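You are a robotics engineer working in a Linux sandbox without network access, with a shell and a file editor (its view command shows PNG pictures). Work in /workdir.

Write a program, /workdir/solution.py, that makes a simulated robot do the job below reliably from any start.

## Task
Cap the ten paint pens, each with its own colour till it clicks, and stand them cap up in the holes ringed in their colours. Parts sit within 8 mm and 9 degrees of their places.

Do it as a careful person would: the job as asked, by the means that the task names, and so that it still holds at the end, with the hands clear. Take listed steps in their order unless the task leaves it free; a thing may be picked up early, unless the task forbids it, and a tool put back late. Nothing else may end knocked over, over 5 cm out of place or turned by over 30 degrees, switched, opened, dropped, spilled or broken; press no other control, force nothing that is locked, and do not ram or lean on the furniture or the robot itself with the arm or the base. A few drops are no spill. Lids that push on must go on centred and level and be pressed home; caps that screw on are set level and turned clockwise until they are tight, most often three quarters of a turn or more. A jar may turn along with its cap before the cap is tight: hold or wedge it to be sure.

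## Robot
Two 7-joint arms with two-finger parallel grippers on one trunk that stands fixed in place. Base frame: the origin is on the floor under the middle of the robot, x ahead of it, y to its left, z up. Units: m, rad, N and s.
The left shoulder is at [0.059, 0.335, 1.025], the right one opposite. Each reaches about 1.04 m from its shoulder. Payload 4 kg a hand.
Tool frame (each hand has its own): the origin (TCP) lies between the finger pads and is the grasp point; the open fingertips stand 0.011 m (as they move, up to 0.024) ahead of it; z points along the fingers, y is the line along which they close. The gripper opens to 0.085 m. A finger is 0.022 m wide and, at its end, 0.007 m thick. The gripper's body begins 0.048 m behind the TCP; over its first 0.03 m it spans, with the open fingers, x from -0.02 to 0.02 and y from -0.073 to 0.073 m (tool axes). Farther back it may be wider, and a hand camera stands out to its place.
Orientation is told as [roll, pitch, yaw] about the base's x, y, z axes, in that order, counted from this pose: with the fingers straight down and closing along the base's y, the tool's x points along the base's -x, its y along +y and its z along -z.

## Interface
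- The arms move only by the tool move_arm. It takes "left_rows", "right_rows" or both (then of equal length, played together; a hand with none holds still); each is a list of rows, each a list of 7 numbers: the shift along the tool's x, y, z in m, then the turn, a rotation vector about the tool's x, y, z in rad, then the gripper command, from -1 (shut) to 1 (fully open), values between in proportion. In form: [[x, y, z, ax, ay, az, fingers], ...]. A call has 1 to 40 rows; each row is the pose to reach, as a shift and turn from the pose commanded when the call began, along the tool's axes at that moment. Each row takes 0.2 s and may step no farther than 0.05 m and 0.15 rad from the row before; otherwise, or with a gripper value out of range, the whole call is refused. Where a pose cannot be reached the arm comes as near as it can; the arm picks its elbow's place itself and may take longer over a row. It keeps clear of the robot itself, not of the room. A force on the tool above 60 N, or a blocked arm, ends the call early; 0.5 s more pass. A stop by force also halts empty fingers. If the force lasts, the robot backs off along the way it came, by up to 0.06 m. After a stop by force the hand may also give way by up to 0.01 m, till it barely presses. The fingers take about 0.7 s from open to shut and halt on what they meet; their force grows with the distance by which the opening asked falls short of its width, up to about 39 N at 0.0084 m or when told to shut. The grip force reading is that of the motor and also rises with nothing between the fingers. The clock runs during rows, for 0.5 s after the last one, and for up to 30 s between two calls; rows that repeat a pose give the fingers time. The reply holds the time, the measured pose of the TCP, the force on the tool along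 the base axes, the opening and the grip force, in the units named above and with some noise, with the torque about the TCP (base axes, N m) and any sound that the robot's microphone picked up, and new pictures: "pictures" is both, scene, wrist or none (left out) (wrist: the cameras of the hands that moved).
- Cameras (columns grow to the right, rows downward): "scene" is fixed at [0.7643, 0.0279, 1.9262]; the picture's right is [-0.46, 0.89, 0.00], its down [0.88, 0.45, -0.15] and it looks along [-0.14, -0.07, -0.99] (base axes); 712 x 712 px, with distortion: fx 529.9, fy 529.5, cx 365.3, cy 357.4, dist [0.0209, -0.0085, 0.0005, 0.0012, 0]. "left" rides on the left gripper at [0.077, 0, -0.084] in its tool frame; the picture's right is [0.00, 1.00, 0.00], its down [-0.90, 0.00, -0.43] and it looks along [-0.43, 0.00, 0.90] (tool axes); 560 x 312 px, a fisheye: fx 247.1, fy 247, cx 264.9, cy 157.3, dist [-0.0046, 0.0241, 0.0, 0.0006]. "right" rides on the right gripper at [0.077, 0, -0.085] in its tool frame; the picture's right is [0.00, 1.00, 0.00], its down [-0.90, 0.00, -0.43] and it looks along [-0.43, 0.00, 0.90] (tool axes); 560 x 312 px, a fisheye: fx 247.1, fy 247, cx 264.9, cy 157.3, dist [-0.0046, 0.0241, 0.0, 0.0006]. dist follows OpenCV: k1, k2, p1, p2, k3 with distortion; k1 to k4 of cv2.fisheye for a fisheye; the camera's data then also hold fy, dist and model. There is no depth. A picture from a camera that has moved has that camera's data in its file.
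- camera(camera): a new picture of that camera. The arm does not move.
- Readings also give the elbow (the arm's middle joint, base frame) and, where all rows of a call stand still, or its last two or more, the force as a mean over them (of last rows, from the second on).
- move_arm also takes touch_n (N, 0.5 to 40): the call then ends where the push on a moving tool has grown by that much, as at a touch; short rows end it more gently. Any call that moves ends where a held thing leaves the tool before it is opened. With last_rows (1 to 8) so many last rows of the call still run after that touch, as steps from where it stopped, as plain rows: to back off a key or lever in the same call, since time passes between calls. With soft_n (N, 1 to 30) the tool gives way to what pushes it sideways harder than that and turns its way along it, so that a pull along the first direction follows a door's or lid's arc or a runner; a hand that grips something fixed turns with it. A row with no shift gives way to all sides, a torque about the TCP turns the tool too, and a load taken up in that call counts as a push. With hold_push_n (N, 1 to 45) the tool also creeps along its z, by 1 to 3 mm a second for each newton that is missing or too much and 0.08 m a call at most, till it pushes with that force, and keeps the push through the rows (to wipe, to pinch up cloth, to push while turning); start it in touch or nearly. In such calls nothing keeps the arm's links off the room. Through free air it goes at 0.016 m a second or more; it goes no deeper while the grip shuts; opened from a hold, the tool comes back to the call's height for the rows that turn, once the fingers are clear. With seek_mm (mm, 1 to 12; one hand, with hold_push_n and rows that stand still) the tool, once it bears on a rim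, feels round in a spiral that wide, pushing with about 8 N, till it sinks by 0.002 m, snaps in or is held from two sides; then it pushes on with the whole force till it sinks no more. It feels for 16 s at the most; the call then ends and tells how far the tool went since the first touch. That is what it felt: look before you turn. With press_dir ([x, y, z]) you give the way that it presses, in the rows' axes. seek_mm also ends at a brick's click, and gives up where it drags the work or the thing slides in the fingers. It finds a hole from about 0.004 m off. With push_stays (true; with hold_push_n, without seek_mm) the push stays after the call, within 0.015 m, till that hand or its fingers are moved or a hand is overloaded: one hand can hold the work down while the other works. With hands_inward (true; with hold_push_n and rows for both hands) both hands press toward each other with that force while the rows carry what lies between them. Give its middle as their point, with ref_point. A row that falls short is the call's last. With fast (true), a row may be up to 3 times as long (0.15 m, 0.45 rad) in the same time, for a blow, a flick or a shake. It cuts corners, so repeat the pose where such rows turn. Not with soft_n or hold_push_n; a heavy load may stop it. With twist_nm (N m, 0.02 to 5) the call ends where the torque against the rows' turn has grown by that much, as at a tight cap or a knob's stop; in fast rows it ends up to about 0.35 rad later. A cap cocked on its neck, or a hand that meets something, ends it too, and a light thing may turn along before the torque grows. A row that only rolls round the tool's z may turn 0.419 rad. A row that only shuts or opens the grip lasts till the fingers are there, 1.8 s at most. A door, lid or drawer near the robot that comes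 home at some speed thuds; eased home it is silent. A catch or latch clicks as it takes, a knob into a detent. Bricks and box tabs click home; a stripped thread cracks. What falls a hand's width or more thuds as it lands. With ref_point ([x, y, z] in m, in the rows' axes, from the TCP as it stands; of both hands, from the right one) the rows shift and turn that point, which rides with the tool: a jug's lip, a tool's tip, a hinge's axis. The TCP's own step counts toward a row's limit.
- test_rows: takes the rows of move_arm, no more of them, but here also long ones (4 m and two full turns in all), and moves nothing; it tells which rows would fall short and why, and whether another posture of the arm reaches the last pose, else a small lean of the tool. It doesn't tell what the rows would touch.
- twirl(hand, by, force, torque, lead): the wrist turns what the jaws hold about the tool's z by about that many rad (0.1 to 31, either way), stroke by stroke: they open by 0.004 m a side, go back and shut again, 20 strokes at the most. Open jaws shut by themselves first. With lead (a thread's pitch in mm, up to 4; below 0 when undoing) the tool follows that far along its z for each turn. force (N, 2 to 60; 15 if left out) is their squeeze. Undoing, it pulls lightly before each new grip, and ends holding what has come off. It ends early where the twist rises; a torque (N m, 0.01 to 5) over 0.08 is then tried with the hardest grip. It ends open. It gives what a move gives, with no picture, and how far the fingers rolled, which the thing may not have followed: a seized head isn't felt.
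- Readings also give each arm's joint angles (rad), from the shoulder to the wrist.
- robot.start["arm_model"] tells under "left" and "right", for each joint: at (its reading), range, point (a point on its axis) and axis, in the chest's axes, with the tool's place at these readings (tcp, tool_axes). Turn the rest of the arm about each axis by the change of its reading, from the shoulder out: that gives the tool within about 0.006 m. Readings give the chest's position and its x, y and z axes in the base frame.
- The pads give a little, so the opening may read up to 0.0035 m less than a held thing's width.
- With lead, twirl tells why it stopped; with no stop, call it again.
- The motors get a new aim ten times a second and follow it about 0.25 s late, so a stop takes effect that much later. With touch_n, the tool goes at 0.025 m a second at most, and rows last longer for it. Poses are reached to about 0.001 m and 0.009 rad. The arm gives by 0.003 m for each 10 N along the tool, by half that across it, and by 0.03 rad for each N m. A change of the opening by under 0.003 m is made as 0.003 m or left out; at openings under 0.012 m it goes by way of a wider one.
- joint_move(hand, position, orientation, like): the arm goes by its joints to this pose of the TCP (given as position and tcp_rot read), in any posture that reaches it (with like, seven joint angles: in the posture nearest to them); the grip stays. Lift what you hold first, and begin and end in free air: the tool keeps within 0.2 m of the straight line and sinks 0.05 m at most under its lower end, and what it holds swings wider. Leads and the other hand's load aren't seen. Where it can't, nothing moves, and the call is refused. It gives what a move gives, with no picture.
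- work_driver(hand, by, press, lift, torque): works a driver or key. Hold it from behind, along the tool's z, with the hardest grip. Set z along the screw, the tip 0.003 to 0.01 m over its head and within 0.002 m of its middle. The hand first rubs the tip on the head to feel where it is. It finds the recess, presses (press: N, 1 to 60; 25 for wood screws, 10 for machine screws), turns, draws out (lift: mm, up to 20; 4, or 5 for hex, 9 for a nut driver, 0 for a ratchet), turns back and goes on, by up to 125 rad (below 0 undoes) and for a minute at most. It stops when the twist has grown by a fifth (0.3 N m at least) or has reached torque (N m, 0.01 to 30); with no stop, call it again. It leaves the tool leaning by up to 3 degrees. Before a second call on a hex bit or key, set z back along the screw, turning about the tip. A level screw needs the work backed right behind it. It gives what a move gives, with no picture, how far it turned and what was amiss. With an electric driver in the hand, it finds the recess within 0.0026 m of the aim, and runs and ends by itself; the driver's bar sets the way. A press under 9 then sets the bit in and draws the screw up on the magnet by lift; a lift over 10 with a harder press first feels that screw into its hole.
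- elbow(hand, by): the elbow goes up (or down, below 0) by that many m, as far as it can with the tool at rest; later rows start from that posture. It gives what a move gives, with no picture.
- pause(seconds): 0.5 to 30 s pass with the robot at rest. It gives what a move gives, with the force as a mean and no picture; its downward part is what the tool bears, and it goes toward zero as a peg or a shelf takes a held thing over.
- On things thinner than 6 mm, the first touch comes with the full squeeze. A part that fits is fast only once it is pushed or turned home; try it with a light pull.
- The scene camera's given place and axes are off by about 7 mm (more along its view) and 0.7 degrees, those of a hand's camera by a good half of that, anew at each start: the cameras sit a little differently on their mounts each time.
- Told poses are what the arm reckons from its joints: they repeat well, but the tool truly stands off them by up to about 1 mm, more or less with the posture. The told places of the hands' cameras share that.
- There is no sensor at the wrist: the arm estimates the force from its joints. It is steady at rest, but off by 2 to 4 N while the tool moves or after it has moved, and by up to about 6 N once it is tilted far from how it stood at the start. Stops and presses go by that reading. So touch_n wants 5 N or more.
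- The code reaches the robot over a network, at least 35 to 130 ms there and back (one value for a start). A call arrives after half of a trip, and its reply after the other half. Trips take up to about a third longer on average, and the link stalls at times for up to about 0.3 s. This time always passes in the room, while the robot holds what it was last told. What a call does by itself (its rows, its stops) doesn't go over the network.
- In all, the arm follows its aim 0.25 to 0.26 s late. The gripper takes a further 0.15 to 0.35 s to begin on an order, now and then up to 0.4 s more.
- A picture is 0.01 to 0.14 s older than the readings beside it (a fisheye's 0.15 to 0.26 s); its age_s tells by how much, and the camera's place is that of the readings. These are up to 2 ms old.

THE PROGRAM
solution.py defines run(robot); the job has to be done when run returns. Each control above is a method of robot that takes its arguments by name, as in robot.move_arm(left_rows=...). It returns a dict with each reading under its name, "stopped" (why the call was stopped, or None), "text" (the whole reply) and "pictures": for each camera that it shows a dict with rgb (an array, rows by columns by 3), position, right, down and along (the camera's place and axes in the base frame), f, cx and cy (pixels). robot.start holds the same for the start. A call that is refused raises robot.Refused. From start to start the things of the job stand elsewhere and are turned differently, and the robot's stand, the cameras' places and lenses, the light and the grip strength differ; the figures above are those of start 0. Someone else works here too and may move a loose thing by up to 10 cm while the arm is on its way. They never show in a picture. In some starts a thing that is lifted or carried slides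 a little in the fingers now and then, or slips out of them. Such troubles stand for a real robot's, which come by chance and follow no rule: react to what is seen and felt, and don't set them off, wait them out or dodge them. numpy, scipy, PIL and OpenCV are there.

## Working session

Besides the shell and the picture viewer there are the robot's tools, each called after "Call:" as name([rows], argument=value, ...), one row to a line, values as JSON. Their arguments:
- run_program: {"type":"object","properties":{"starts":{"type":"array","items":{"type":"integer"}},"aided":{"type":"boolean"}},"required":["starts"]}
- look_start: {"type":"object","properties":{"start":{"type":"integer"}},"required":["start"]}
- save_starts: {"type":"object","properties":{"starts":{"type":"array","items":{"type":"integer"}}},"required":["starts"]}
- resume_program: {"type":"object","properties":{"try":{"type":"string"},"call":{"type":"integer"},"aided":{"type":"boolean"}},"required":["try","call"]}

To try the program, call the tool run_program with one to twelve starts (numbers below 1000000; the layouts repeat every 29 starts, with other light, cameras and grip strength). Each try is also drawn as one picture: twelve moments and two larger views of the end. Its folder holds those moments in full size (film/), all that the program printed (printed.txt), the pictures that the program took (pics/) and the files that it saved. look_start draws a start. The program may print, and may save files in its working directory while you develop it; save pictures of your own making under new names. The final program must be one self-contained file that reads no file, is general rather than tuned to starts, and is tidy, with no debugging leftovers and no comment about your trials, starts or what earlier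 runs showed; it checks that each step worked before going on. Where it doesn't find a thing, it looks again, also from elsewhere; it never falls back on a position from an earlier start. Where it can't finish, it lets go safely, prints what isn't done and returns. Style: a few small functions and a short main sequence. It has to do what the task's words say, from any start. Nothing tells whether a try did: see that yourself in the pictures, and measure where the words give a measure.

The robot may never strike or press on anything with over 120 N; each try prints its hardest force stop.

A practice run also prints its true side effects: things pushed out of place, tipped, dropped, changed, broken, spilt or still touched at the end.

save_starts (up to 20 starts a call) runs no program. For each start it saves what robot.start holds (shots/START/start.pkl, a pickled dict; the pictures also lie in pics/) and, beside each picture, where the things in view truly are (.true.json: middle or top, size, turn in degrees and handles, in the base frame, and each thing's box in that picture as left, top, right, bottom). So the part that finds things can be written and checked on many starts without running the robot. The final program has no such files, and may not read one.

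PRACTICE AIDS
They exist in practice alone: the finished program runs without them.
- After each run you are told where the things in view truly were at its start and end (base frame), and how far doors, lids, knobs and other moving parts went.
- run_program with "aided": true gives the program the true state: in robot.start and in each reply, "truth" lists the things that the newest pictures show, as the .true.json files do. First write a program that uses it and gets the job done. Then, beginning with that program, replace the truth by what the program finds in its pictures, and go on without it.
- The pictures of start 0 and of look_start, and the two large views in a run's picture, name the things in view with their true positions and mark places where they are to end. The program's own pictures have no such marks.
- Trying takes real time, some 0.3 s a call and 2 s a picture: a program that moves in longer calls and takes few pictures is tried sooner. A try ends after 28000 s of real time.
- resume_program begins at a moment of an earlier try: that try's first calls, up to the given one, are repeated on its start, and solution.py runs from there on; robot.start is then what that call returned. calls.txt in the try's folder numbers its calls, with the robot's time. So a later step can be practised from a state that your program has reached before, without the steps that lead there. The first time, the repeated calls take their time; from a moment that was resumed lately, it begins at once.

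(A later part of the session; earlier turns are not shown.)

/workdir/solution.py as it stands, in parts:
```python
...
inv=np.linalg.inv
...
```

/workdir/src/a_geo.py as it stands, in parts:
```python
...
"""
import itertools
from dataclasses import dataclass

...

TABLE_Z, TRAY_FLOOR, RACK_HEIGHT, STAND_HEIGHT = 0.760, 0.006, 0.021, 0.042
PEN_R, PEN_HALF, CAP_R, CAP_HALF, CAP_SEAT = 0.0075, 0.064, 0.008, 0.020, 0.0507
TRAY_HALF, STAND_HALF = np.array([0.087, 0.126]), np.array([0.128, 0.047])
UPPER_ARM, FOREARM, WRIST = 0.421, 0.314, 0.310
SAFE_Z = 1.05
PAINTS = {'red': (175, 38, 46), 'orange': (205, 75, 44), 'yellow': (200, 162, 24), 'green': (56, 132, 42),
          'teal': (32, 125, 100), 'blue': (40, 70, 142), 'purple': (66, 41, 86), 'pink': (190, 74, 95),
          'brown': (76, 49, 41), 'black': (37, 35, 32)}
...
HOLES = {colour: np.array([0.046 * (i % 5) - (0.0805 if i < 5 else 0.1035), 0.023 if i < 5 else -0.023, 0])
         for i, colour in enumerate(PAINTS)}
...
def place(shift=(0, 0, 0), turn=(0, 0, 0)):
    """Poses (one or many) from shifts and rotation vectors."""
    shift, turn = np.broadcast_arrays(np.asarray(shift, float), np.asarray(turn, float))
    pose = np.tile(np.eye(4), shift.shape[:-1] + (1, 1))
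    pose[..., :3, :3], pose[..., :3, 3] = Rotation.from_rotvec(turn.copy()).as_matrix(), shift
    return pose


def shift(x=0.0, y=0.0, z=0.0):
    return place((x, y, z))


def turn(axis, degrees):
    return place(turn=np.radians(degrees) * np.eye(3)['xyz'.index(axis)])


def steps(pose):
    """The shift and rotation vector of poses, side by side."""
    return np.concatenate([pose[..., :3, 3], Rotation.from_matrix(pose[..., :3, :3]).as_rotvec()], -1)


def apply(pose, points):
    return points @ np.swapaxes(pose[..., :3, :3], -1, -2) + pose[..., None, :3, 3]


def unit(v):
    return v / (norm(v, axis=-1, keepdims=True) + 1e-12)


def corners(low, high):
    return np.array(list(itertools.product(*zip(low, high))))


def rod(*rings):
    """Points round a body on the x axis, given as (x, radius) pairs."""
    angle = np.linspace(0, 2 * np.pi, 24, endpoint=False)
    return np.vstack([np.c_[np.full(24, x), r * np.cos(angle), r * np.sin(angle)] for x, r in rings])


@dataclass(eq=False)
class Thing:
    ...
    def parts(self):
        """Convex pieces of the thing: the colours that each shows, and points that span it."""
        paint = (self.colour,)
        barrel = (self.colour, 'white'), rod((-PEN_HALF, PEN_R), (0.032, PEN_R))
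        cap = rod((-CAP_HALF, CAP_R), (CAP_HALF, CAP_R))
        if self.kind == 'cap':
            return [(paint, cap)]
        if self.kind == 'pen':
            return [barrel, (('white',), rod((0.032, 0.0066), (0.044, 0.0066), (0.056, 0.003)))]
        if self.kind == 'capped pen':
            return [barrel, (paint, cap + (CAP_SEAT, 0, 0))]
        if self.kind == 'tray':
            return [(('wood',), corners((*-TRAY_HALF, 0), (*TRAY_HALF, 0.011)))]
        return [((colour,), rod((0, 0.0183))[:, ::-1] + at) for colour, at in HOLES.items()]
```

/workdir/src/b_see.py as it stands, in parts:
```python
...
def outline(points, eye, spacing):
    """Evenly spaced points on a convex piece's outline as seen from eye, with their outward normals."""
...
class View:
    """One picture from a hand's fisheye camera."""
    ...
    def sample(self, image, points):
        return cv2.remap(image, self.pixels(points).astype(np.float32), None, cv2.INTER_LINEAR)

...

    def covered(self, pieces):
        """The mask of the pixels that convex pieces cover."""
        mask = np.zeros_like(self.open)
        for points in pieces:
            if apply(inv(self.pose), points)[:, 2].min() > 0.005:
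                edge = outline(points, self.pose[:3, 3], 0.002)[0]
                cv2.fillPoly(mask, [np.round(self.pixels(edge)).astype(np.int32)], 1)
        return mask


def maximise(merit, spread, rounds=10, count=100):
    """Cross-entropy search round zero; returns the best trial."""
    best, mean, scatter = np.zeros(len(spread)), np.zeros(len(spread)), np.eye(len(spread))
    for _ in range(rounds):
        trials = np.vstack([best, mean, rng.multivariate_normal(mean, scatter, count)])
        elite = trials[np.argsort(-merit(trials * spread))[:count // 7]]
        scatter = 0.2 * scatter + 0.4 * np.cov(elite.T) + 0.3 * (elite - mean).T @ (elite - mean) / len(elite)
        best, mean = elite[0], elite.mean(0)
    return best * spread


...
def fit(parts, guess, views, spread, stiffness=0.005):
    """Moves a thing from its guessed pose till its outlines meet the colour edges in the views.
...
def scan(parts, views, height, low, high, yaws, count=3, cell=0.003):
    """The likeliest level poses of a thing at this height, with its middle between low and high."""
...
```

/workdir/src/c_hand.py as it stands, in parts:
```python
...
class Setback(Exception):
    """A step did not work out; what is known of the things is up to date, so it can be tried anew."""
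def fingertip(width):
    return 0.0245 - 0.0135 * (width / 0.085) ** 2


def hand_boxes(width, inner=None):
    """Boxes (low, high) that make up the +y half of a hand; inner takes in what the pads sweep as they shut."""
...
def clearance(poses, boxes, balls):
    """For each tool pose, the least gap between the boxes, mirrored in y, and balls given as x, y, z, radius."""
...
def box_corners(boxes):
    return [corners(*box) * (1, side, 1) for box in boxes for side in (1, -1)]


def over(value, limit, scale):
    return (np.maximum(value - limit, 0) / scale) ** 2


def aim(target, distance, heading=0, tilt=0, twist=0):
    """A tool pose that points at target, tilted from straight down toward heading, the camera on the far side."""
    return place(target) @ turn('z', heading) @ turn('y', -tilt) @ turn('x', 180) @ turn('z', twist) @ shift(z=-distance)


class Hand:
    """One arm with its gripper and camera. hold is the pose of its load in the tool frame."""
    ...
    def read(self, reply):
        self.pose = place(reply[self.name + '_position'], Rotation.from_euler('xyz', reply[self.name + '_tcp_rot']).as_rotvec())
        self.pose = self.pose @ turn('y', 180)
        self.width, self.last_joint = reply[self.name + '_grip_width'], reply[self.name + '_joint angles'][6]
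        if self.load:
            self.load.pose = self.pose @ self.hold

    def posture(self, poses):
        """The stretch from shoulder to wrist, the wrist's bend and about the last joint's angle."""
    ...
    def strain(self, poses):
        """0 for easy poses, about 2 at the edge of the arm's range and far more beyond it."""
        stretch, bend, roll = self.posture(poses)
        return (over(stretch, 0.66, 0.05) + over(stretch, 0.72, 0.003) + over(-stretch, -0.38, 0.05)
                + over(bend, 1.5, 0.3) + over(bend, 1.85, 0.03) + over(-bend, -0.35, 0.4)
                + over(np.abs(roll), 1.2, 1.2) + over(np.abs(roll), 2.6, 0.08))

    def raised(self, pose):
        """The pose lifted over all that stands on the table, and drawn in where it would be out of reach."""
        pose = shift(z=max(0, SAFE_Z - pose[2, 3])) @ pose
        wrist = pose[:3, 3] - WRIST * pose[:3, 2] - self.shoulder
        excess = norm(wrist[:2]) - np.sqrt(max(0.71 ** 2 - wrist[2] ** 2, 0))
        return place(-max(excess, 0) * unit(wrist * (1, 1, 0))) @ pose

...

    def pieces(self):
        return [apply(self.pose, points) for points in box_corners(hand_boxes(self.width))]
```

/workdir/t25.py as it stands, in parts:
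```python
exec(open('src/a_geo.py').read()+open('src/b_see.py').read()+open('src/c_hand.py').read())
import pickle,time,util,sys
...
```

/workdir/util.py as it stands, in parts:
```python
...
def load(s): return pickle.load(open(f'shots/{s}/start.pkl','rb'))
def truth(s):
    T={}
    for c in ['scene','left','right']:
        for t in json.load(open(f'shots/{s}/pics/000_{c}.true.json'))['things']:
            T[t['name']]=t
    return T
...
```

```bash
cd /workdir; python3 - <<'E'
s=open('src/a_geo.py').read()
s=s.replace("np.array([0.087, 0.126])","np.array([0.090, 0.130])")
s=s.replace("(*TRAY_HALF, 0.011)","(*TRAY_HALF, 0.0095)")
s=s.replace("TABLE_Z, TRAY_FLOOR, RACK_HEIGHT, STAND_HEIGHT = 0.760, 0.006, 0.021, 0.042","TABLE_Z, TRAY_FLOOR, RACK_HEIGHT, STAND_HEIGHT, HOLE_DEPTH = 0.760, 0.006, 0.021, 0.042, 0.034")
s=s.replace("UPPER_ARM,","PEGS = [(-0.064, 0.068), (0, 0.068), (0.064, 0.068), (-0.032, 0.1035), (0.032, 0.1035)]\nUPPER_ARM,",1)
s=s.replace('''@dataclass(eq=False)''','''def beads(start, end, radius):
    """A row of balls (x, y, z, radius) from start to end."""
    count = int(norm(np.subtract(end, start)) / max(0.6 * radius, 0.003)) + 2
    return np.c_[np.linspace(start, end, count), np.full(count, radius)]


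def border(half, z, radius):
    x, y = half - radius
    loop = [(x, y, z), (x, -y, z), (-x, -y, z), (-x, y, z), (x, y, z)]
    return np.vstack([beads(a, b, radius) for a, b in zip(loop, loop[1:])])


@dataclass(eq=False)''')
s=s.rstrip()+'''

    def pieces(self):
        """Convex pieces that cover the thing where it is."""
        if self.kind == 'stand':
            return [apply(self.pose, corners((*-STAND_HALF, -STAND_HEIGHT), (*STAND_HALF, 0)))]
        return [apply(self.pose, points) for _, points in self.parts()]

    def balls(self):
        """Balls that fill the thing where it is."""
        if self.kind == 'cap':
            balls = beads((-0.0135, 0, 0), (0.0135, 0, 0), CAP_R)
        elif self.kind == 'tray':
            outward = np.sign(self.pose[1, 3])
            pegs = [beads((x, y * outward, 0.008), (x, y * outward, 0.0175), 0.0045) for x, y in PEGS]
            racks = [beads((x, -0.12 * outward, 0.016), (x, 0.038 * outward, 0.016), 0.003) for x in (-0.051, 0.019)]
            balls = np.vstack([border(TRAY_HALF, 0.008, 0.002), *pegs, *racks])
        elif self.kind == 'stand':
            balls = np.vstack([border(STAND_HALF + 0.002, -0.007, 0.009), border(STAND_HALF + 0.002, -0.024, 0.009),
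                               border(STAND_HALF, -0.021, 0.021), border(STAND_HALF - 0.015, -0.021, 0.021)])
        else:
            balls = beads((-0.058, 0, 0), (0.054 if self.kind == 'pen' else 0.065, 0, 0), PEN_R)
        return np.c_[apply(self.pose, balls[:, :3]), balls[:, 3]]

'''
s=s.replace('''def shift(x=0.0, y=0.0, z=0.0):
    return place((x, y, z))''','''def shift(x=0.0, y=0.0, z=0.0):
    return place(np.stack(np.broadcast_arrays(x, y, z), -1))''')
s=s.replace("np.radians(degrees) * np.eye(3)['xyz'.index(axis)]","np.radians(degrees)[..., None] * np.eye(3)['xyz'.index(axis)]")
s=s.replace("import itertools\n","import copy\nimport itertools\n")
open('src/a_geo.py','w').write(s)

s=open('src/b_see.py').read()
i=s.index('    def covered('); j=s.index('def maximise')
s=s[:i]+'''    def without(self, pieces, margin=0):
        """The same view with the pixels left out that convex pieces cover."""
        view, covered = copy.copy(self), np.zeros_like(self.open)
        for points in pieces:
            if apply(inv(self.pose), points)[:, 2].min() > 0.005:
                edge = outline(points, self.pose[:3, 3], 0.002)[0]
                cv2.fillPoly(covered, [np.round(self.pixels(edge)).astype(np.int32)], 1)
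        view.open = self.open * (1 - cv2.dilate(covered, None, iterations=margin))
        return view


'''+s[j:]
open('src/b_see.py','w').write(s)
s=open('src/c_hand.py').read()
s=s.rstrip()+'''

    def balls(self, pose, width):
        """Balls along the edges of the hand, were it at this pose."""
        edges = [beads(points[k], points[k + 1], 0.001) for points in box_corners(hand_boxes(width)) for k in (0, 2, 4, 6)]
        balls = np.vstack([edge[np.linspace(0, len(edge) - 1, 5).astype(int)] for edge in edges])
        return np.c_[apply(pose, balls[:, :3]), balls[:, 3]]


class Rig:
    """Both arms; every move keeps the hands' readings up to date."""

    def __init__(self, robot):
        self.robot = robot
        self.hands = [Hand(name, robot.start) for name in ('left', 'right')]

    def other(self, hand):
        return self.hands[hand is self.hands[0]]

    def holder(self, thing):
        return next((hand for hand in self.hands if hand.load is thing), None)

    def move(self, goals, settle=0, **options):
        """Moves each given hand through its list of poses; the hands finish together and rest for settle rows."""
        paths = {hand: hand.path(poses) for hand, poses in goals.items()}
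        length, origins = max(map(len, paths.values())) + settle, {hand: hand.pose for hand in goals}
        for first in range(0, length, 40):
            rows = {}
            for hand, path in paths.items():
                poses = path[np.minimum(np.arange(first, min(first + 40, length)), len(path) - 1)]
                fingers = np.full(len(poses), hand.opening / 0.0425 - 1)
                rows[hand.name + '_rows'] = np.c_[steps(inv(origins[hand]) @ poses), fingers].tolist()
                origins[hand] = poses[-1]
            reply = self.robot.move_arm(**rows, **options)
            for hand in self.hands:
                hand.read(reply)
            if reply['stopped']:
                break
        for hand in self.hands:
            if hand.load and hand.width < 0.009:
                lost, hand.load = hand.load, None
                lost.pose = None
                raise Setback(f'the {lost.colour} {lost.kind} slipped from the {hand.name} hand')
        return reply

    def fingers(self, hand, opening):
        hand.opening = opening
        self.move({hand: [hand.pose]})

    def look(self, *hands):
        pieces = [piece for hand in self.hands for piece in hand.pieces()]
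        return [View(self.robot.camera(camera=hand.name)['pictures'][hand.name], hand).without(pieces) for hand in hands]

'''
open('src/c_hand.py','w').write(s)
E
cat > src/d_table.py <<'E'

# ---------------------------------------------------------------- the table

class Table:
    """What is known of the things. A thing's pose is None while it is lost."""

    def __init__(self):
        self.stand, self.trays = Thing('stand'), [Thing('tray'), Thing('tray')]
        self.pens = {colour: Thing('pen', colour) for colour in PAINTS}
        self.caps = {colour: Thing('cap', colour) for colour in PAINTS}
        self.stood = []

    def things(self, but=()):
        every = [self.stand, *self.trays, *self.pens.values(), *self.caps.values()]
        return [thing for thing in every if thing.pose is not None and thing not in but]

    def balls(self, but=()):
        return np.vstack([np.zeros((0, 4))] + [thing.balls() for thing in self.things(but)])

    def floor(self, point):
        """The height of what lies under a point."""
        tops = [(tray, TRAY_HALF, TRAY_FLOOR) for tray in self.trays] + [(self.stand, STAND_HALF, STAND_HEIGHT)]
        return TABLE_Z + max([0] + [height for thing, half, height in tops if thing.pose is not None
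                                    and (np.abs((inv(thing.pose) @ (*point[:3], 1))[:2]) < half).all()])

    def seat(self, colour):
        """The pose of a pen that stands in its hole."""
        return self.stand.pose @ place(HOLES[colour]) @ shift(z=PEN_HALF - HOLE_DEPTH) @ turn('y', -90)

    def guesses(self, thing, views, low, high):
        """Poses to start a fit from, each with how far off it may be."""
        if thing.kind == 'stand':
            poses = scan(thing.parts(), views, TABLE_Z + STAND_HEIGHT, low, high, np.arange(0, 360, 4), 1)
            return [(pose, (0.003, 0.003, 0.001, 0.005, 0.005, 0.02)) for pose in poses]
        if thing.kind == 'tray':
            poses = scan(thing.parts(), views, TABLE_Z, low, high, np.arange(-40, 41, 4), 1)
            return [(pose, (0.003, 0.003, 0, 0, 0, 0.02)) for pose in poses]
        is_cap, guesses = thing.kind == 'cap', []
        yaws = np.arange(0, 180, 15) if is_cap else np.arange(0, 360, 6)
        for pose in scan(thing.parts(), views, TABLE_Z + (0.013 if is_cap else 0.018), low, high, yaws, 4 if is_cap else 2):
            foot = self.floor(pose[:3, 3]) - pose[2, 3]
            racked = not is_cap and self.floor(pose[:3, 3]) == TABLE_Z + TRAY_FLOOR
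            guesses.append((shift(z=foot + (RACK_HEIGHT - TRAY_FLOOR if racked else CAP_R)) @ pose,
                            (0.004, 0.004, 0.0015, 0, 0.03, 0.12 if is_cap else 0.04)))
            if is_cap:
                guesses.append((shift(z=foot + CAP_HALF) @ pose @ turn('y', -90), (0.001, 0.006, 0.006, 0, 0, 0)))
        return guesses

    def find(self, thing, views, low, high):
        """Looks for a thing between low and high; sets its pose, or None."""
        hiders = [self.pens[colour] for colour in self.stood]
        if thing.kind != 'stand':
            hiders += [self.stand] + [self.pens[thing.colour]] * (thing.kind == 'cap')
        pieces = [piece for other in hiders if other.pose is not None for piece in other.pieces()]
        views = [view.without(pieces, 1) for view in views]
        fits = [(*fit(thing.parts(), pose, views, spread), spread) for pose, spread in self.guesses(thing, views, low, high)]
        pose, match, spread = max(fits, key=lambda found: found[1])
        pose, thing.match = fit(thing.parts(), pose, views, np.multiply(spread, 0.4), 0.001)
        thing.pose = pose if thing.match > 0.35 else None
        if thing is self.stand and thing.pose is not None:
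            for colour in self.stood:
                self.pens[colour].pose = self.seat(colour)

    def recheck(self, thing, views, reach=0.12):
        """Looks for a thing round its last known place."""
        self.find(thing, views, thing.pose[:2, 3] - reach, thing.pose[:2, 3] + reach)
        return thing.pose is not None

    def find_all(self, views, but=()):
        self.find(self.stand, views, (0.45, -0.35), (0.9, 0.35))
        for tray, side in zip(self.trays, (1, -1)):
            self.find(tray, views, (0.45, 0.3 * side - 0.25), (0.9, 0.3 * side + 0.25))
        for thing in [*self.pens.values(), *self.caps.values()]:
            if thing not in but and thing.colour not in self.stood:
                self.find(thing, views, (0.42, -0.66), (0.92, 0.66))


def ring_sightings(view, stand):
    """Where the view shows the middles of the stand's rings: pairs of a place on the stand and a pixel."""
    guess = scan(stand.parts(), [view], stand.pose[2, 3], stand.pose[:2, 3] - 0.03, stand.pose[:2, 3] + 0.03,
                 np.degrees(steps(stand.pose)[5]) + np.arange(-4, 5, 2), 1)[0]
    pose = fit(stand.parts(), guess, [view], (0.003, 0.003, 0.003, 0.01, 0.01, 0.02))[0]
    for (looks, points), hole in zip(stand.parts(), HOLES.values()):
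        if view.sample(view.open, apply(pose, (points - hole) * 1.3 + hole)[None]).min() > 0.9:
            ring, match = fit([(looks, points - hole)], pose @ place(hole), [view], (0.001, 0.001, 0, 0, 0, 0))
            if match > 0.5:
                yield hole, view.pixels(ring[None, :3, 3])[0]


def solve_mounts(hands, views, stand):
    """Corrects where the cameras sit on the hands, so that all views agree on the stand; tells whether they do."""
    sightings = [(view, *map(np.array, zip(*seen))) for view in views if (seen := list(ring_sightings(view, stand)))]
    if any(sum(len(holes) for view, holes, _ in sightings if view.hand is hand) < 12 for hand in hands):
        return False
    level = place((*stand.pose[:2, 3], TABLE_Z + STAND_HEIGHT), (0, 0, steps(stand.pose)[5]))
    expected = np.array([(1, 1, 0.001, 0.008, 0.008, 1)] + [(0.004,) * 3 + (0.007,) * 3] * 2).ravel()

    def misses(x):
        moved, *mounts = place(*np.split(x.reshape(3, 6), 2, axis=1))
        return np.concatenate([(view.pixels(apply(level @ moved, holes), view.told @ mounts[hands.index(view.hand)]) - pixels).ravel()
                               for view, holes, pixels in sightings] + [0.5 * x / expected])

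    best = least_squares(misses, np.zeros(18), x_scale=0.01, loss='soft_l1', f_scale=0.5)
    solve_mounts.last=best,sightings,level
    if best.fun[:-18].std() > 0.8:
        return False
    for hand, x in zip(hands, best.x.reshape(3, 6)[1:]):
        hand.mount = place(x[:3], x[3:])
    return True

E
cat > src/e_plan.py <<'E'

# ---------------------------------------------------------------- planning

HOVER, APART, TIP = 0.07, 0.075, fingertip(0.016)


def hold_at(station, deep, lean):
    """A rod's pose in the tool frame: gripped at station along it, the fingertips deep past its axis.

    At lean 0 its x axis points to the camera's side, at 90 into the hand.
    """
    return shift(z=TIP - deep) @ turn('y', lean) @ shift(x=-station)


def centred(hold):
    """The nearest pose that shut fingers allow."""
    return shift(x=hold[0, 3], z=hold[2, 3]) @ turn('y', np.degrees(np.arctan2(-hold[2, 0], hold[0, 0])))


def tightness(gap):
    return over(-gap, -0.004, 0.0025) + over(-gap, 0, 0.001)


def plan_pick(hand, thing, table, station):
    """The grip on a lying or upright rod with the most room round the fingers: its cost, tool pose and opening."""
    middle, is_cap, upright = thing.pose[:3, 3], thing.kind == 'cap', abs(thing.pose[2, 0]) > 0.7
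    balls = table.balls(but=[thing])
    distance = norm(balls[:, :3] - middle, axis=1)
    balls = balls[(distance < 0.075) | ((distance < 0.25) & (balls[:, 2] + balls[:, 3] > TABLE_Z + 0.035))]
    boxes, floor = hand_boxes(0.0205, CAP_R), table.floor(middle)
    tips = np.vstack(box_corners(boxes[:4]))
    if upright:
        base = place(middle) @ turn('y', -90)
        starts = [(base @ turn('x', roll), 90, 0, (0.003, 0.002, 15, 35)) for roll in (0, 90, 180, 270)]
        station, deep = 0.008, 0.008
    else:
        axis = thing.pose[:3, 0]
        base = place(middle) @ turn('z', np.degrees(np.arctan2(axis[1], axis[0]))) @ turn('y', -np.degrees(np.arcsin(axis[2])))
        starts = [(base @ turn('x', 180), 0, flip, (0.01, 0.003, 15, 12)) for flip in (0, 180)]
        deep = 0.0045 if is_cap else 0.009
    plans = []
    for base, lean, flip, spread in starts:
        def tools(m):
            return base @ turn('x', m[:, 3]) @ inv(hold_at(station + m[:, 0], deep + m[:, 1], lean + m[:, 2])) @ turn('z', flip)

        def cost(m):
            poses = tools(m)
            return (tightness(clearance(poses, boxes, balls)) + tightness(apply(poses, tips)[..., 2].min(1) - floor + 0.001)
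                    + over(-m[:, 1], 0, 0.005) + over(-deep - m[:, 1], 0.002, 0.001) + over(m[:, 1], 0, 0.003)
                    + (m[:, 0] / 0.014) ** 2 + over(np.abs(m[:, 0]), 0.018, 0.002)
                    + over(np.arccos(-poses[:, 2, 2].clip(-1, 1)), 0, 0.8)
                    + hand.strain(poses @ shift(z=-HOVER)) + over(hand.posture(poses)[0], 0.715, 0.003)
                    + 0.1 * norm(steps(inv(hand.pose) @ poses)[:, 3:], axis=1))

        best = maximise(lambda m: -cost(m), np.array(spread), 9, 140)[None]
        spare = clearance(tools(best), boxes, balls)[0] - 0.003
        plans.append((cost(best)[0], tools(best)[0], 0.0205 + np.clip(spare, 0, 0.006)))
        plan_pick.last=plans[-1][0],best[0]+(0,deep,0,0),spare+.003
        plans[-1]+=(plan_pick.last,)
    best=min(plans, key=lambda plan: plan[0]); plan_pick.last=best[3]
    return best[:3]


def show_pose(holder_pose, pose, pen_pose):
    """Where the second hand waits beside its meeting pose, so that each camera sees the other's load."""
    z, axis = pose[..., :3, 2], pen_pose[..., :3, 0]
    across = z - axis * (z * axis).sum(-1, keepdims=True)
    return place(APART * (holder_pose[..., :3, 2] - across)) @ pose


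def plan_meeting(holder, second, holds, width, centre):
    """Places holder's pen in the air for the second hand to have it in one of holds.

    Returns the pen's pose, the second hand's roll about it and the hold.
    """
    options = list(itertools.product(range(0, 360, 30), holds))
    grips = np.array([turn('x', roll) @ inv(hold) for roll, hold in options])
    first = inv(holder.hold)
    gaps = clearance(grips, hand_boxes(width), holder.balls(first, holder.width))
    between = np.degrees(np.arccos((grips[:, :3, 2] @ first[:3, 2]).clip(-1, 1)))
    awkward = tightness(gaps - 0.003) + ((between - 90) / 40) ** 2
    heading, rise, spin = np.array(list(itertools.product(range(0, 360, 20), range(-45, 61, 15), range(0, 360, 20)))).T
    pens = place(centre) @ turn('z', heading) @ turn('y', -rise) @ turn('x', spin) @ shift(x=-0.02)

    def cost(hand, poses):
        lowest = apply(poses, np.vstack(box_corners(hand_boxes(0.03)[4:])))[..., 2].min(-1)
        return (hand.strain(poses) + over(poses[:, 2, 2], -0.6, 0.4) + over(hand.side * poses[:, 1, 2], -0.4, 0.3)
                + over(-lowest, -0.96, 0.02))

    own = cost(holder, pens @ first) + (rise / 90) ** 2
    pens, own = pens[np.argsort(own)[:250]], np.sort(own)[:250]
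    plans = []
    for k in np.argsort(awkward)[:24]:
        total = own + awkward[k] + cost(second, pens @ grips[k]) + cost(second, show_pose(pens @ first, pens @ grips[k], pens))
        plans.append((total.min(), pens[total.argmin()], *options[k]))
    plan_meeting.last=min(plan[0] for plan in plans)
    return min(plans, key=lambda plan: plan[0])[1:]


def plan_standing(hand, hold, table, colour):
    """The cost and tool pose of the easiest way to stand a pen that is held so."""
    yaw, short = np.array(list(itertools.product(range(0, 360, 10), (0, 0.007, 0.014)))).T
    poses = table.seat(colour) @ turn('x', yaw) @ shift(x=short) @ inv(hold)
    balls = np.vstack([table.stand.balls()] + [table.pens[other].balls() for other in table.stood])
    cost = (hand.strain(poses) + hand.strain(shift(z=0.145 - short) @ poses) + 60 * short
            + tightness(clearance(poses, hand_boxes(0.026), balls) - 0.002)
            + over(np.arccos(-poses[:, 2, 2].clip(-1, 1)), 0, 0.9) + over(poses[:, 2, 2], -0.5, 0.05))
    return cost.min(), poses[cost.argmin()]


def plan_watch(watcher, hole, worker, pose):
    """A pose from which to see a pen go into its hole, clear of the hand at pose that brings it."""
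    heading, tilt = np.array(list(itertools.product(range(20, 130, 10), (45, 55)))).T
    poses = aim(hole + (0, 0, 0.04), 0.21, -watcher.side * heading, tilt)
    gaps = clearance(poses, hand_boxes(0.03), np.vstack([worker.balls(shift(z=z) @ pose, 0.03) for z in (0, 0.07, 0.145)]))
    sideways = np.abs(unit(poses[:, :2, 2]) @ pose[:2, 1])
    return poses[np.argmin(watcher.strain(poses) + over(-gaps, -0.07, 0.02) + over(-sideways, -1, 0.5))]

E
cat > src/f_job.py <<'E'

# ---------------------------------------------------------------- the job

class Job:
    def __init__(self, robot):
        self.rig, self.table = Rig(robot), Table()

    def loads(self):
        return [hand.load for hand in self.rig.hands if hand.load]

    def travel(self, goals):
        """Takes the hands to their goals, over the top of what is in the way; a hand with no goal parks."""
        routes, balls = {}, self.table.balls(but=self.loads())
        for hand in self.rig.hands:
            goal = goals.get(hand, hand.park)
            poses, boxes = hand.path([goal])[:-1], hand_boxes(max(hand.width, hand.opening))
            lowest = apply(poses, np.vstack([*box_corners(boxes), apply(hand.hold, rod((-0.07, 0.01), (0.07, 0.01)))[::6]]
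                                            if hand.load else box_corners(boxes)))[..., 2].min(1, initial=2)
            tall = balls[balls[:, 2] > TABLE_Z + 0.06]
            near = (norm(poses[:, None, :2, 3] - tall[:, :2], axis=2) < 0.18).any(1)
            blocked = (lowest < np.where(near, TABLE_Z + 0.15, TABLE_Z + 0.055)).any()
            close = norm(steps(inv(hand.pose) @ goal) / (0.02, 0.02, 0.1, 0.2, 0.2, 0.2)) < 1
            routes[hand] = [hand.raised(hand.pose), hand.raised(goal), goal] if blocked and not close else [goal]
        reply = self.rig.move(routes, settle=2)
        for hand, route in routes.items():
            if reply['stopped'] or norm(steps(inv(hand.pose) @ route[-1]) / np.repeat((0.008, 0.06), 3)) > 1:
                raise Setback(f'the {hand.name} hand did not get to its goal ({reply["stopped"]})')

    def table_views(self, *hands):
        pieces = [piece for load in self.loads() for piece in load.pieces()]
        return [view.without(pieces, 3) for view in self.rig.look(*hands)]

    def survey(self, attempt=0):
        """Pictures of the whole work area; each further attempt looks from other places."""
        views, heading = [], (0, -30, 20)[attempt % 3]
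        for x in (0.56, 0.75):
            self.travel({hand: aim((x, (0.3 + heading / 400) * hand.side, TABLE_Z), 0.25, heading * hand.side, 20) for hand in self.rig.hands})
            views += self.table_views(*self.rig.hands)
        return views

    def prepare(self):
        """Calibrates both cameras on the stand's rings and finds everything."""
        stand = self.table.stand
        for attempt in range(4):
            overview = self.survey(attempt)
            self.table.find(stand, overview, (0.45, -0.35), (0.9, 0.35))
            if stand.pose is None:
                continue
            views = []
            for distance, tilt, twist in ((0.13, 38, -85), (0.19, 42, 0), (0.13, 38, 85)):
                self.travel({hand: aim(stand.pose[:3, 3], distance, -70 * hand.side, tilt, twist * hand.side) for hand in self.rig.hands})
                views += self.rig.look(*self.rig.hands)
            if solve_mounts(self.rig.hands, views + overview, stand):
                self.table.find_all(overview)
                return
        raise Setback('the stand was not seen well enough to calibrate the cameras')

    def locate(self, *things):
        """Looks again, from more and more places, while any of the things is lost."""
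        for attempt in range(3):
            if any(thing.pose is None for thing in things):
                self.table.find_all(self.survey(attempt), but=self.loads())
        for thing in things:
            if thing.pose is None:
                raise Setback(f'the {thing.colour} {thing.kind} is not to be seen')

    def sight_grip(self, hand, thing, station):
        """Hovers over a thing till a fresh picture confirms the planned grip."""
        hand.opening, seen = 0.036, False
        for _ in range(4):
            cost, grip, opening = plan_pick(hand, thing, self.table, station)
            hover = grip @ shift(z=-HOVER)
            if seen and norm(steps(inv(hand.pose) @ hover) / np.repeat((0.045, 0.5), 3)) < 1:
                return grip, opening
            self.travel({hand: hover})
            views = self.table_views(hand)
            for other in self.table.things(but=[thing, self.table.stand, *self.loads()]):
                if other.kind in ('cap', 'tray') and norm(other.balls()[:, :3] - thing.pose[:3, 3], axis=1).min() < 0.05:
                    spread = (0.002, 0.002, 0, 0, 0, 0.01) if other.kind == 'tray' else (0.002, 0.002, 0.001, 0, 0.02, 0.05)
                    pose, match = fit(other.parts(), other.pose, views, spread)
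                    other.pose = pose if match > 0.5 else other.pose
            seen = self.table.recheck(thing, views)
            if not seen:
                raise Setback(f'the {thing.colour} {thing.kind} is not where it was')
        raise Setback(f'no steady view of the {thing.colour} {thing.kind}')

    def pick(self, hand, thing, station=0.0):
        grip, hand.opening = self.sight_grip(hand, thing, station)
        self.rig.move({hand: [grip @ shift(z=-0.05), grip @ shift(z=-0.022)]}, settle=2)
        self.rig.move({hand: [grip]}, touch_n=8)
        if norm(hand.pose[:3, 3] - grip[:3, 3]) < 0.005:
            self.rig.fingers(hand, 0)
            if 0.012 < hand.width < 0.018:
                hand.load, hand.hold = thing, centred(inv(hand.pose) @ thing.pose)
                self.rig.move({hand: [shift(z=0.02) @ hand.pose, shift(z=0.02) @ hand.pose @ shift(z=-0.06)]}, settle=1)
                return
            self.rig.fingers(hand, 0.024)
        self.rig.move({hand: [hand.pose @ shift(z=-HOVER)]})
        raise Setback(f'missed the {thing.colour} {thing.kind}')

    def release(self, hand, opening=0.026):
        hand.load = None
        self.rig.fingers(hand, opening)

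    def check_holds(self, views):
        """Measures how each load sits in its fingers."""
        for hand in self.rig.hands:
            if hand.load:
                pitch = 0.05 if hand.load.kind == 'cap' else 0.04
                pose, hand.load.match = fit(hand.load.parts(), hand.load.pose, views, (0.003, 0.0005, 0.003, 0, pitch, 0.005))
                hand.hold = centred(inv(hand.pose) @ pose)
                hand.load.pose = hand.pose @ hand.hold

    def meet(self, holder, second, holds, width):
        """Brings the hands together and measures their loads; returns second's roll about the pen and its hold."""
        centre = (np.clip(np.mean([tray.pose[0, 3] for tray in self.table.trays if tray.pose is not None] or 0.64), 0.6, 0.68), 0, 1.03)
        pen, roll, hold = plan_meeting(holder, second, holds, width, centre)
        first = pen @ inv(holder.hold)
        self.travel({holder: first, second: show_pose(first, pen @ turn('x', roll) @ inv(hold), pen)})
        self.check_holds(self.rig.look(holder, second))
        return roll, hold

    def line_up(self, holder, second, pose):
        """Brings the second hand from beside the meeting place to pose."""
        self.rig.move({second: [show_pose(holder.pose, pose, holder.load.pose), pose]}, settle=1)

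    def hand_over(self, giver, holds):
        pen, taker = giver.load, self.rig.other(giver)
        taker.opening = 0.032
        roll, hold = self.meet(giver, taker, holds, 0.032)
        grip = pen.pose @ turn('x', roll) @ inv(hold)
        self.line_up(giver, taker, grip @ shift(z=-0.04))
        self.rig.move({taker: [grip]}, settle=1)
        self.rig.fingers(taker, 0)
        if not 0.012 < taker.width < 0.018:
            self.rig.fingers(taker, 0.032)
            self.rig.move({taker: [taker.pose @ shift(z=-HOVER)]})
            raise Setback(f'the {taker.name} hand missed the {pen.colour} pen')
        taker.load, taker.hold = pen, centred(inv(taker.pose) @ pen.pose)
        self.release(giver, 0.032)
        self.rig.move({giver: [giver.pose @ shift(z=-HOVER)]})

    def press_cap(self, pen_hand, cap_hand):
        pen, cap = pen_hand.load, cap_hand.load
        roll, _ = self.meet(pen_hand, cap_hand, [cap_hand.hold @ shift(x=-CAP_SEAT)], cap_hand.width)
        origin = pen.pose

        def at(short):
            return origin @ turn('x', roll) @ shift(x=CAP_SEAT + short) @ inv(cap_hand.hold)

        self.line_up(pen_hand, cap_hand, at(0.045))
        reply = self.rig.move({cap_hand: [at(0.006)]}, touch_n=8)
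        short = (inv(pen.pose) @ cap.pose)[0, 3] - CAP_SEAT
        if short < 0.012 and reply.get('heard') != 'snap':
            reply = self.rig.move({cap_hand: [at(-0.02)]}, touch_n=25)
        if reply.get('heard') != 'snap':
            self.rig.move({cap_hand: [at(0.06)]})
            raise Setback(f'the {cap.colour} cap stopped {short * 1000:.0f} mm short')
        self.rig.move({cap_hand: [at(0)]})
        pen.kind = 'capped pen'
        del self.table.caps[pen.colour]
        self.release(cap_hand, 0.032)
        self.rig.move({cap_hand: [cap_hand.pose @ shift(z=-HOVER)]})

    def stand_pen(self, hand):
        pen, watcher, table = hand.load, self.rig.other(hand), self.table
        for _ in range(3):
            grip = plan_standing(hand, hand.hold, table, pen.colour)[1]
            seat = table.seat(pen.colour)
            self.travel({hand: shift(z=seat[2, 3] + 0.145 - (grip @ hand.hold)[2, 3]) @ grip,
                         watcher: plan_watch(watcher, seat[:3, 3] - (0, 0, PEN_HALF - HOLE_DEPTH), hand, grip)})
            self.check_holds(views := self.rig.look(watcher, hand))
            if not table.recheck(table.stand, [view.without(pen.pieces(), 2) for view in views]):
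                raise Setback('the stand is not where it was')
            if norm(table.seat(pen.colour)[:2, 3] - pen.pose[:2, 3]) < 0.02:
                break
        grip = plan_standing(hand, hand.hold, table, pen.colour)[1]
        short = (grip @ hand.hold)[2, 3] - table.seat(pen.colour)[2, 3]
        above = shift(z=HOLE_DEPTH + 0.012 - short) @ grip
        self.rig.move({hand: [shift(z=0.145 - short) @ grip, above]}, settle=2)
        self.check_holds(self.rig.look(watcher))
        self.rig.move({hand: [above]})
        self.rig.move({hand: [shift(z=-0.006) @ grip]}, touch_n=7)
        if pen.pose[2, 3] - table.seat(pen.colour)[2, 3] > HOLE_DEPTH - 0.012:
            self.rig.move({hand: [shift(z=0.13) @ hand.pose]})
            raise Setback(f'the {pen.colour} pen missed its hole')
        self.release(hand)
        table.stood.append(pen.colour)
        pen.pose = table.seat(pen.colour)
        self.rig.move({hand: [hand.pose @ shift(z=-0.05)]}, settle=1)
        self.rig.look(watcher)

    def fetch_pen(self, hand, pen):
        other = self.rig.other(hand)
        if self.rig.holder(pen) is None:
            self.locate(pen)
            if plan_pick(hand, pen, self.table, -0.012)[0] < plan_pick(other, pen, self.table, -0.033)[0] + 2:
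                self.pick(hand, pen, -0.012)
            else:
                self.pick(other, pen, -0.033)
        if other.load is pen:
            self.hand_over(other, [hold_at(station, 0.009, lean) for station in (0.004, -0.045) for lean in (0, 180)])

    def fetch_cap(self, hand, cap):
        if hand.load is not cap:
            self.locate(cap)
            self.pick(hand, cap)
            self.check_mouth(hand)

    def check_mouth(self, hand):
        cap, view = hand.load, self.rig.look(hand)[0]
        self.check_holds([view])
        end = np.sign((inv(cap.pose) @ view.pose[:, 3])[0])
        face = view.sample(view.rgb, apply(cap.pose, rod((end * CAP_HALF, 0.001), (end * CAP_HALF, 0.0035)))[None]).mean((0, 1))
        cap.dark = face.sum() / sum(PAINTS[cap.colour])
        if abs(inv(cap.pose)[0, :3] @ hand.pose[:3, 2]) < 0.7 and (cap.dark < 0.5) == (end > 0):
            hand.hold = centred(hand.hold @ turn('y', 180))
            cap.pose = hand.pose @ hand.hold

    def cap_pen(self, colour):
        pen, cap = self.table.pens[colour], self.table.caps[colour]
        self.locate(cap)
        cap_hand = self.rig.holder(cap) or min(self.rig.hands, key=lambda hand: plan_pick(hand, cap, self.table, 0)[0])
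        pen_hand = self.rig.other(cap_hand)
        self.fetch_pen(pen_hand, pen)
        self.fetch_cap(cap_hand, cap)
        self.press_cap(pen_hand, cap_hand)

    def regrip(self, pen):
        """Passes a capped pen between the hands till one has it by the cap in a way that can stand it."""
        tops = [hold_at(0.057, 0.009, 90 - tilt) for tilt in (0, 15, 25, 35, 45, 55)]
        for _ in range(3):
            holder = self.rig.holder(pen)
            if plan_standing(holder, holder.hold, self.table, pen.colour)[0] < 8:
                return holder
            costs = {hand: [plan_standing(hand, hold, self.table, pen.colour)[0] for hold in tops] for hand in self.rig.hands}
            taker = self.rig.other(holder)
            if min(costs[taker]) < max(5, min(costs[holder])):
                self.hand_over(holder, [tops[np.argmin(costs[taker])]])
            else:
                self.hand_over(holder, [hold_at(station, 0.009, lean) for station in (0.018, 0.004, -0.045) for lean in (0, 180)])
        raise Setback(f'found no grip to stand the {pen.colour} pen')

    def finish_pen(self, colour):
        pen = self.table.pens[colour]
        if pen.kind == 'pen':
            self.cap_pen(colour)
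        self.stand_pen(self.regrip(pen))

    def crowding(self, colour):
        """How near the stand a pen or its cap lies; those go first, before standing pens are in the way."""
        things = [thing for thing in self.table.things() if thing.colour == colour]
        holes = apply(self.table.stand.pose, np.array(list(HOLES.values())))
        return min([norm(holes[:, :2] - thing.pose[:2, 3], axis=1).min() for thing in things], default=1)

E
cat > src/g_run.py <<'E'

def run(robot):
    job = Job(robot)
    job.prepare()
    for colour in sorted(PAINTS, key=job.crowding):
        for _ in range(4):
            try:
                job.finish_pen(colour)
                break
            except Setback as setback:
                print(setback)
        else:
            return
E
cat > dbg.py <<'E'

# ======== practice instrumentation
import pickle, time, traceback, functools
np.set_printoptions(suppress=True, precision=1, linewidth=200)
_LOG = open('log.txt', 'w'); _T0 = time.time(); _S = dict(t=0, calls=0, pics=0, truth={}, job=None); _PICS = []
def say(*a): print('%5.0f %6.1f c%d p%d' % (time.time() - _T0, _S['t'], _S['calls'], _S['pics']), *a, file=_LOG, flush=True)
def P(p): return None if p is None else np.r_[p[:3, 3] * 1e3, np.degrees(np.arctan2(p[1, 0], p[0, 0])), np.degrees(np.arcsin(p[2, 0].clip(-1,1)))]
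def H(h): return np.r_[h[0, 3] * 1e3, h[2, 3] * 1e3, np.degrees(np.arctan2(-h[2, 0], h[0, 0]))]
def TR(thing):
    n = 'pen stand' if thing.kind == 'stand' else thing.colour + (' pen cap' if thing.kind == 'cap' else ' paint pen'); t = _S['truth'].get(n)
    if not t or thing.pose is None: return None
    return thing.pose[:3, 3] * 1e3 - np.array(t['centre']) * 1e3 - ([0, 0, 21] if thing.kind == 'stand' else 0)
class Spy:
    def __init__(s, robot): s.robot = robot; s.start = robot.start; s.Refused = robot.Refused
    def move_arm(s, **k):
        r = s.robot.move_arm(**k); _S['t'] = r['time']; _S['calls'] += 1
        hs = [h for h in ('left', 'right') if h + '_rows' in k]
        say('   mv', len(k[hs[0] + '_rows']), {a: b for a, b in k.items() if 'rows' not in a} or '', r['stopped'] or '', r.get('heard') or '',
            *['%s%s p%s w%.1f F%s q%s' % (h[0], '*' * (h in hs), np.array(r[h + '_position']) * 1e3, r[h + '_grip_width'] * 1e3, np.array(r[h + '_contact_force']), np.array(r[h + '_joint angles'])[2:]) for h in ('left', 'right') if h in hs or 'touch_n' in k])
        return r
    def camera(s, camera):
        r = s.robot.camera(camera=camera); _S['calls'] += 1; _S['pics'] += 1; j = _S['job']
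        _S['truth'].update({t['name']: t for t in r.get('truth', [])})
        p = dict(r['pictures'][camera]); p['rgb'] = cv2.imencode('.png', p['rgb'])[1]
        _PICS.append(dict(cam=camera, pic=p, truth=r.get('truth'), tag=_S.get('tag'), stood=list(j.table.stood),
            hands=[dict(pose=h.pose, width=h.width, mount=h.mount, gain=h.gain, hold=h.hold, load=h.load and (h.load.kind, h.load.colour)) for h in j.rig.hands],
            things=[(t.kind, t.colour, t.pose) for t in j.table.things()]))
        return r
def _wrap(cls, name, after=None, before=None):
    f = getattr(cls, name)
    def g(s, *a, **k):
        old = _S.get('tag')
        if cls is Job: _S['tag'] = name if name not in ('check_holds',) else old
        b = before(s, *a, **k) if before else None
        try: r = f(s, *a, **k)
        except Setback as e:
            if not hasattr(e, 'said'): say('SETBACK', e); e.said = 1
            raise
        finally: _S['tag'] = old
        if after: after(s, r, b, *a, **k)
        return r
    setattr(cls, name, g)
_init = Job.__init__
def _jinit(s, robot): _init(s, Spy(robot)); _S['job'] = s
Job.__init__ = _jinit
_wrap(Table, 'find', lambda s, r, b, t, *a: say('  find', t.colour, t.kind, P(t.pose), 'match %.2f' % t.match, 'err', TR(t)))
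_wrap(Job, 'prepare', lambda s, *a: say('mounts', solve_mounts.last[0].x * 1e3, 'rms %.2f' % solve_mounts.last[0].fun[:-18].std(), [len(x[1]) for x in solve_mounts.last[1]]))
_wrap(Job, 'sight_grip', lambda s, r, b, h, t, st: say('  grip', h.name, t.colour, t.kind, 'cost %.1f' % plan_pick.last[0], plan_pick.last[1] * [1e3, 1e3, 1, 1], 'gap %.1f' % (plan_pick.last[2] * 1e3), 'open %.1f' % (r[1] * 1e3)))
_wrap(Job, 'check_holds', lambda s, r, b, v: [say('  hold', h.name, h.load.kind, b[h], '->', H(h.hold), 'match %.2f' % h.load.match, 'err', TR(h.load)) for h in s.rig.hands if h.load], lambda s, v: {h: H(h.hold) for h in s.rig.hands if h.load})
_wrap(Job, 'meet', lambda s, r, *a: say('  meet cost %.1f roll' % plan_meeting.last, r[0], H(r[1]), 'pen', P(a[1].load.pose)))
_wrap(Job, 'check_mouth', lambda s, r, b, h: say('  mouth dark %.2f' % h.load.dark, H(h.hold)))
for _n in ('survey', 'pick', 'hand_over', 'press_cap', 'stand_pen', 'finish_pen'):
    _wrap(Job, _n, None, functools.partial(lambda n, s, *a: say(n.upper(), *[getattr(x, 'name', None) or getattr(x, 'kind', None) or (x if isinstance(x, str) else '') for x in a]), _n))
_run = run
def run(robot):
    try: (globals().get('probe') or _run)(robot)
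    except Exception: say(traceback.format_exc()); print(traceback.format_exc()[-300:])
    finally: say('END'); pickle.dump(_PICS, open('pics.pkl', 'wb'))
E
cat > mk.sh <<'E'
cd /workdir; cat src/*.py > sol.py; cat sol.py dbg.py $1 > solution.py; python3 -c "import solution"
E
cat > probe1.py <<'E'
def probe(robot):
    job = Job(robot); job.prepare()
    for colour in sorted(PAINTS, key=job.crowding)[:3]:
        job.finish_pen(colour)
E
sh mk.sh probe1.py; wc -l sol.py
```

```text
937 sol.py
```

```bash
cd /workdir; cat > mock.py <<'E'
"""Offline stand-in for the robot: only for catching coding errors."""
import sys,os,importlib.util,numpy as np,cv2,util,pickle
from numpy.linalg import inv,norm
sys.path.insert(0,'/workdir'); import solution as S
from solution import place,shift,turn,apply,Thing,Rotation
class Mock:
    class Refused(Exception): pass
    def __init__(s,n,events=None):
        s.start=st=util.load(n); T=util.truth(n); s.t=0; s.calls=0; s.events=events or {}; s.r=np.random.default_rng(n)
        s.h={h:S.Hand(h,st) for h in('left','right')}; s.cam={}
        for k,h in s.h.items():
            p=st['pictures'][k]; c=place(p['position']); c[:3,:3]=np.c_[p['right'],p['down'],p['along']]; s.cam[k]=inv(h.pose)@c
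        s.tab=tb=S.Table(); t=T['pen stand']; tb.stand.pose=place([*t['centre'][:2],.802])@turn('z',t['yaw'])
        for tr,c,sg in zip(tb.trays,('red','blue'),(1,-1)):
            t=T[c+' paint pen']; tr.pose=place([*t['centre'][:2],.76])@turn('z',t['yaw']+90)@shift(.002,.04*sg)
        for k,c in enumerate(S.PAINTS):
            t=T[c+' paint pen']; tb.pens[c].pose=place(t['centre'])@turn('z',t['yaw']+90)
            t=T.get(c+' pen cap')
            if t: tb.caps[c].pose=place(t['centre'])@turn('z',t['yaw']-90)@turn('y',t['tilt']-90)
            else:
                sg=1 if c in('blue','pink','black') else -1
                tb.caps[c].pose=tb.trays[sg<0].pose@shift((k-7)*.05,sg*.21,.008)@turn('z',s.r.uniform(0,360))
    def rods(s): return [*s.tab.pens.values(),*s.tab.caps.values()]
    def move_arm(s,touch_n=None,**k):
        out={'stopped':None}; s.calls+=1
        for n,h in s.h.items():
            if n+'_rows' not in k: continue
            R=np.array(k[n+'_rows']); assert 1<=len(R)<=40; ps=np.concatenate([np.eye(4)[None],place(R[:,:3],R[:,3:6])]); d=S.steps(inv(ps[:-1])@ps[1:])
            assert norm(d[:,:3],axis=1).max()<=.05 and norm(d[:,3:],axis=1).max()<=.15 and abs(R[:,6]).max()<=1,d
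            o=h.pose; want=(R[-1,6]+1)*.0425
            if want>.016: 
                if h.load and not s.h['left' if n=='right' else 'right'].load is h.load: s.rest(h.load)
                h.load=None
            for p in ps[1:]:
                h.pose=o@p; r=h.posture(h.pose); h.last_joint+=(r[2]-h.last_joint+np.pi)%(2*np.pi)-np.pi
                if abs(h.last_joint)>3.3 or r[0]>.735: S.say('MOCK range',n,r,h.last_joint)
                if h.load: h.load.pose=h.pose@h.hold
                oth=s.h['left' if n=='right' else 'right']
                if h.load and h.load.kind=='cap' and oth.load and oth.load.kind=='pen':
                    e=inv(oth.load.pose)@h.load.pose
                    if norm(e[1:3,3])<.008 and 0<e[0,3]<.084:
                        if e[0,0]<0 or norm(e[1:3,3])>.003: out['stopped']='touch'; break
                        if e[0,3]<.052: out['heard']='snap'; pen=oth.load; pen.kind='capped pen'; del s.tab.caps[pen.colour]; h.load=pen; h.hold=inv(h.pose)@pen.pose; out['stopped']='touch'; break
            if want<.01 and not h.load:
                for t in s.rods():
                    b=apply(inv(h.pose),t.balls()[:,:3])
                    if ((abs(b[:,0])<.012)&(abs(b[:,1])<h.width/2)&(b[:,2]<.028)&(b[:,2]>-.014)).any(): h.load=t; h.hold=S.centred(inv(h.pose)@t.pose); t.pose=h.pose@h.hold; break
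            h.width=.0148 if h.load else want
        s.t+=.5+.2*len(R)
        if s.calls in s.events: s.events[s.calls](s)
        for n,h in s.h.items():
            out.update({n+'_position':h.pose[:3,3],n+'_tcp_rot':Rotation.from_matrix((h.pose@turn('y',180))[:3,:3]).as_euler('xyz'),n+'_grip_width':h.width,n+'_joint angles':[0]*6+[h.last_joint],n+'_contact_force':[0,0,0]})
        return {**out,'time':s.t}
    def rest(s,t):
        if t.kind=='capped pen' and norm((s.tab.seat(t.colour)-t.pose)[:2,3])<.004: t.pose=s.tab.seat(t.colour); S.say('MOCK stood',t.colour); return
        p=t.pose[:3,3].copy(); S.say('MOCK rest',t.colour,t.kind,p*1e3); p[2]=s.tab.floor(p)+.008; t.pose=place(p)@turn('z',np.degrees(np.arctan2(t.pose[1,0],t.pose[0,0])))
    def camera(s,camera):
        h=s.h[camera]; c=h.pose@s.cam[camera]; p=dict(s.start['pictures'][camera],position=c[:3,3],right=c[:3,0],down=c[:3,1],along=c[:3,2])
        v=S.View.__new__(S.View); v.picture=p; v.told=c; v.hand=h
        im=np.zeros((312*2,560*2,3),np.uint8); im[:]=S.GROUNDS['cloth']; L={**S.PAINTS,**S.GROUNDS}; tb=s.tab
        D=[(9,L['wood'],t.pieces()[0]) for t in tb.trays]+[(8,L['wood'],tb.stand.pieces()[0])]+[(7,L[l[0]],apply(tb.stand.pose,q)) for l,q in tb.stand.parts()]
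        for t in s.rods():
            for (l,_),q in zip(t.parts(),t.pieces()): D.append((norm(q.mean(0)-c[:3,3]),L[l[0]],q))
            if t.kind=='cap' and (inv(t.pose)@c[:,3])[0]<-.02: D.append((D[-1][0]-1e-6,np.multiply(L[t.colour],.3),apply(t.pose,S.rod((-.02,.0066)))))
        for g in s.h.values(): D+=[(norm(q.mean(0)-c[:3,3]),(35,33,30),q.mean(0)+(q-q.mean(0))*.9) for q in g.pieces()]
        for _,col,q in sorted(D,key=lambda d:-d[0]):
            if apply(inv(c),q)[:,2].min()>.005:
                e=S.outline(q,c[:3,3],.001)[0]; cv2.fillPoly(im,[np.round((v.pixels(e)*2+.5)*8).astype(np.int32)],tuple(map(float,col)),cv2.LINE_8,3)
        p['rgb']=((cv2.resize(im,(560,312),interpolation=cv2.INTER_AREA)+s.r.normal(0,2,(312,560,3)))/h.gain).clip(0,255).astype(np.uint8)
        tr=[dict(name=t.colour+(' pen cap' if t.kind=='cap' else ' paint pen'),centre=t.pose[:3,3].copy()) for t in s.rods()]
        return {'pictures':{camera:p},'truth':tr}
if __name__=='__main__': S.run(Mock(int(sys.argv[1])))
E
time python3 mock.py 0; cut -c1-190 log.txt | grep -v "   mv" | tail -n 70
```

```text
^^^^
  File "/workdir/solution.py", line 972, in g
    try: r = f(s, *a, **k)
             ~^^^^^^^^^^^^
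  File "/workdir/solution.py", line 494, in find
    hiders += [self.stand] + [self.pens[thing.colour]] * (thing.kind == 'cap')
                              ~~~~~~~~~^^^^^^^^^^^^^^
KeyError: ''

    0    0.0 c0 p0 SURVEY 
    4    7.0 c6 p4   find  stand [689. -26. 802.  40.  -0.] match 0.99 err None
   12   15.3 c15 p10   find  stand [689. -26. 802.  40.  -0.] match 0.99 err None
   12   15.3 c15 p10 Traceback (most recent call last):
  File "/workdir/solution.py", line 993, in run
    try: (globals().get('probe') or _run)(robot)
         ~~~~~~~~~~~~~~~~~~~~~~~~~~~~~~~~^^^^^^^
  File "/workdir/solution.py", line 997, in probe
    job = Job(robot); job.prepare()
                      ~~~~~~~~~~~^^
  File "/workdir/solution.py", line 972, in g
    try: r = f(s, *a, **k)
             ~^^^^^^^^^^^^
  File "/workdir/solution.py", line 723, in prepare
    self.table.find_all(overview)
    ~~~~~~~~~~~~~~~~~~~^^^^^^^^^^
  File "/workdir/solution.py", line 513, in find_all
    self.find(tray, views, (0.45, 0.3 * side - 0.25), (0.9, 0.3 * side + 0.25))
    ~~~~~~~~~^^^^^^^^^^^^^^^^^^^^^^^^^^^^^^^^^^^^^^^^^^^^^^^^^^^^^^^^^^^^^^^^^^
  File "/workdir/solution.py", line 972, in g
    try: r = f(s, *a, **k)
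             ~^^^^^^^^^^^^
  File "/workdir/solution.py", line 494, in find
    hiders += [self.stand] + [self.pens[thing.colour]] * (thing.kind == 'cap')
                              ~~~~~~~~~^^^^^^^^^^^^^^
KeyError: ''

   12   15.3 c15 p10 END
real	0m12.971s
user	0m12.028s
sys	0m0.533s
```

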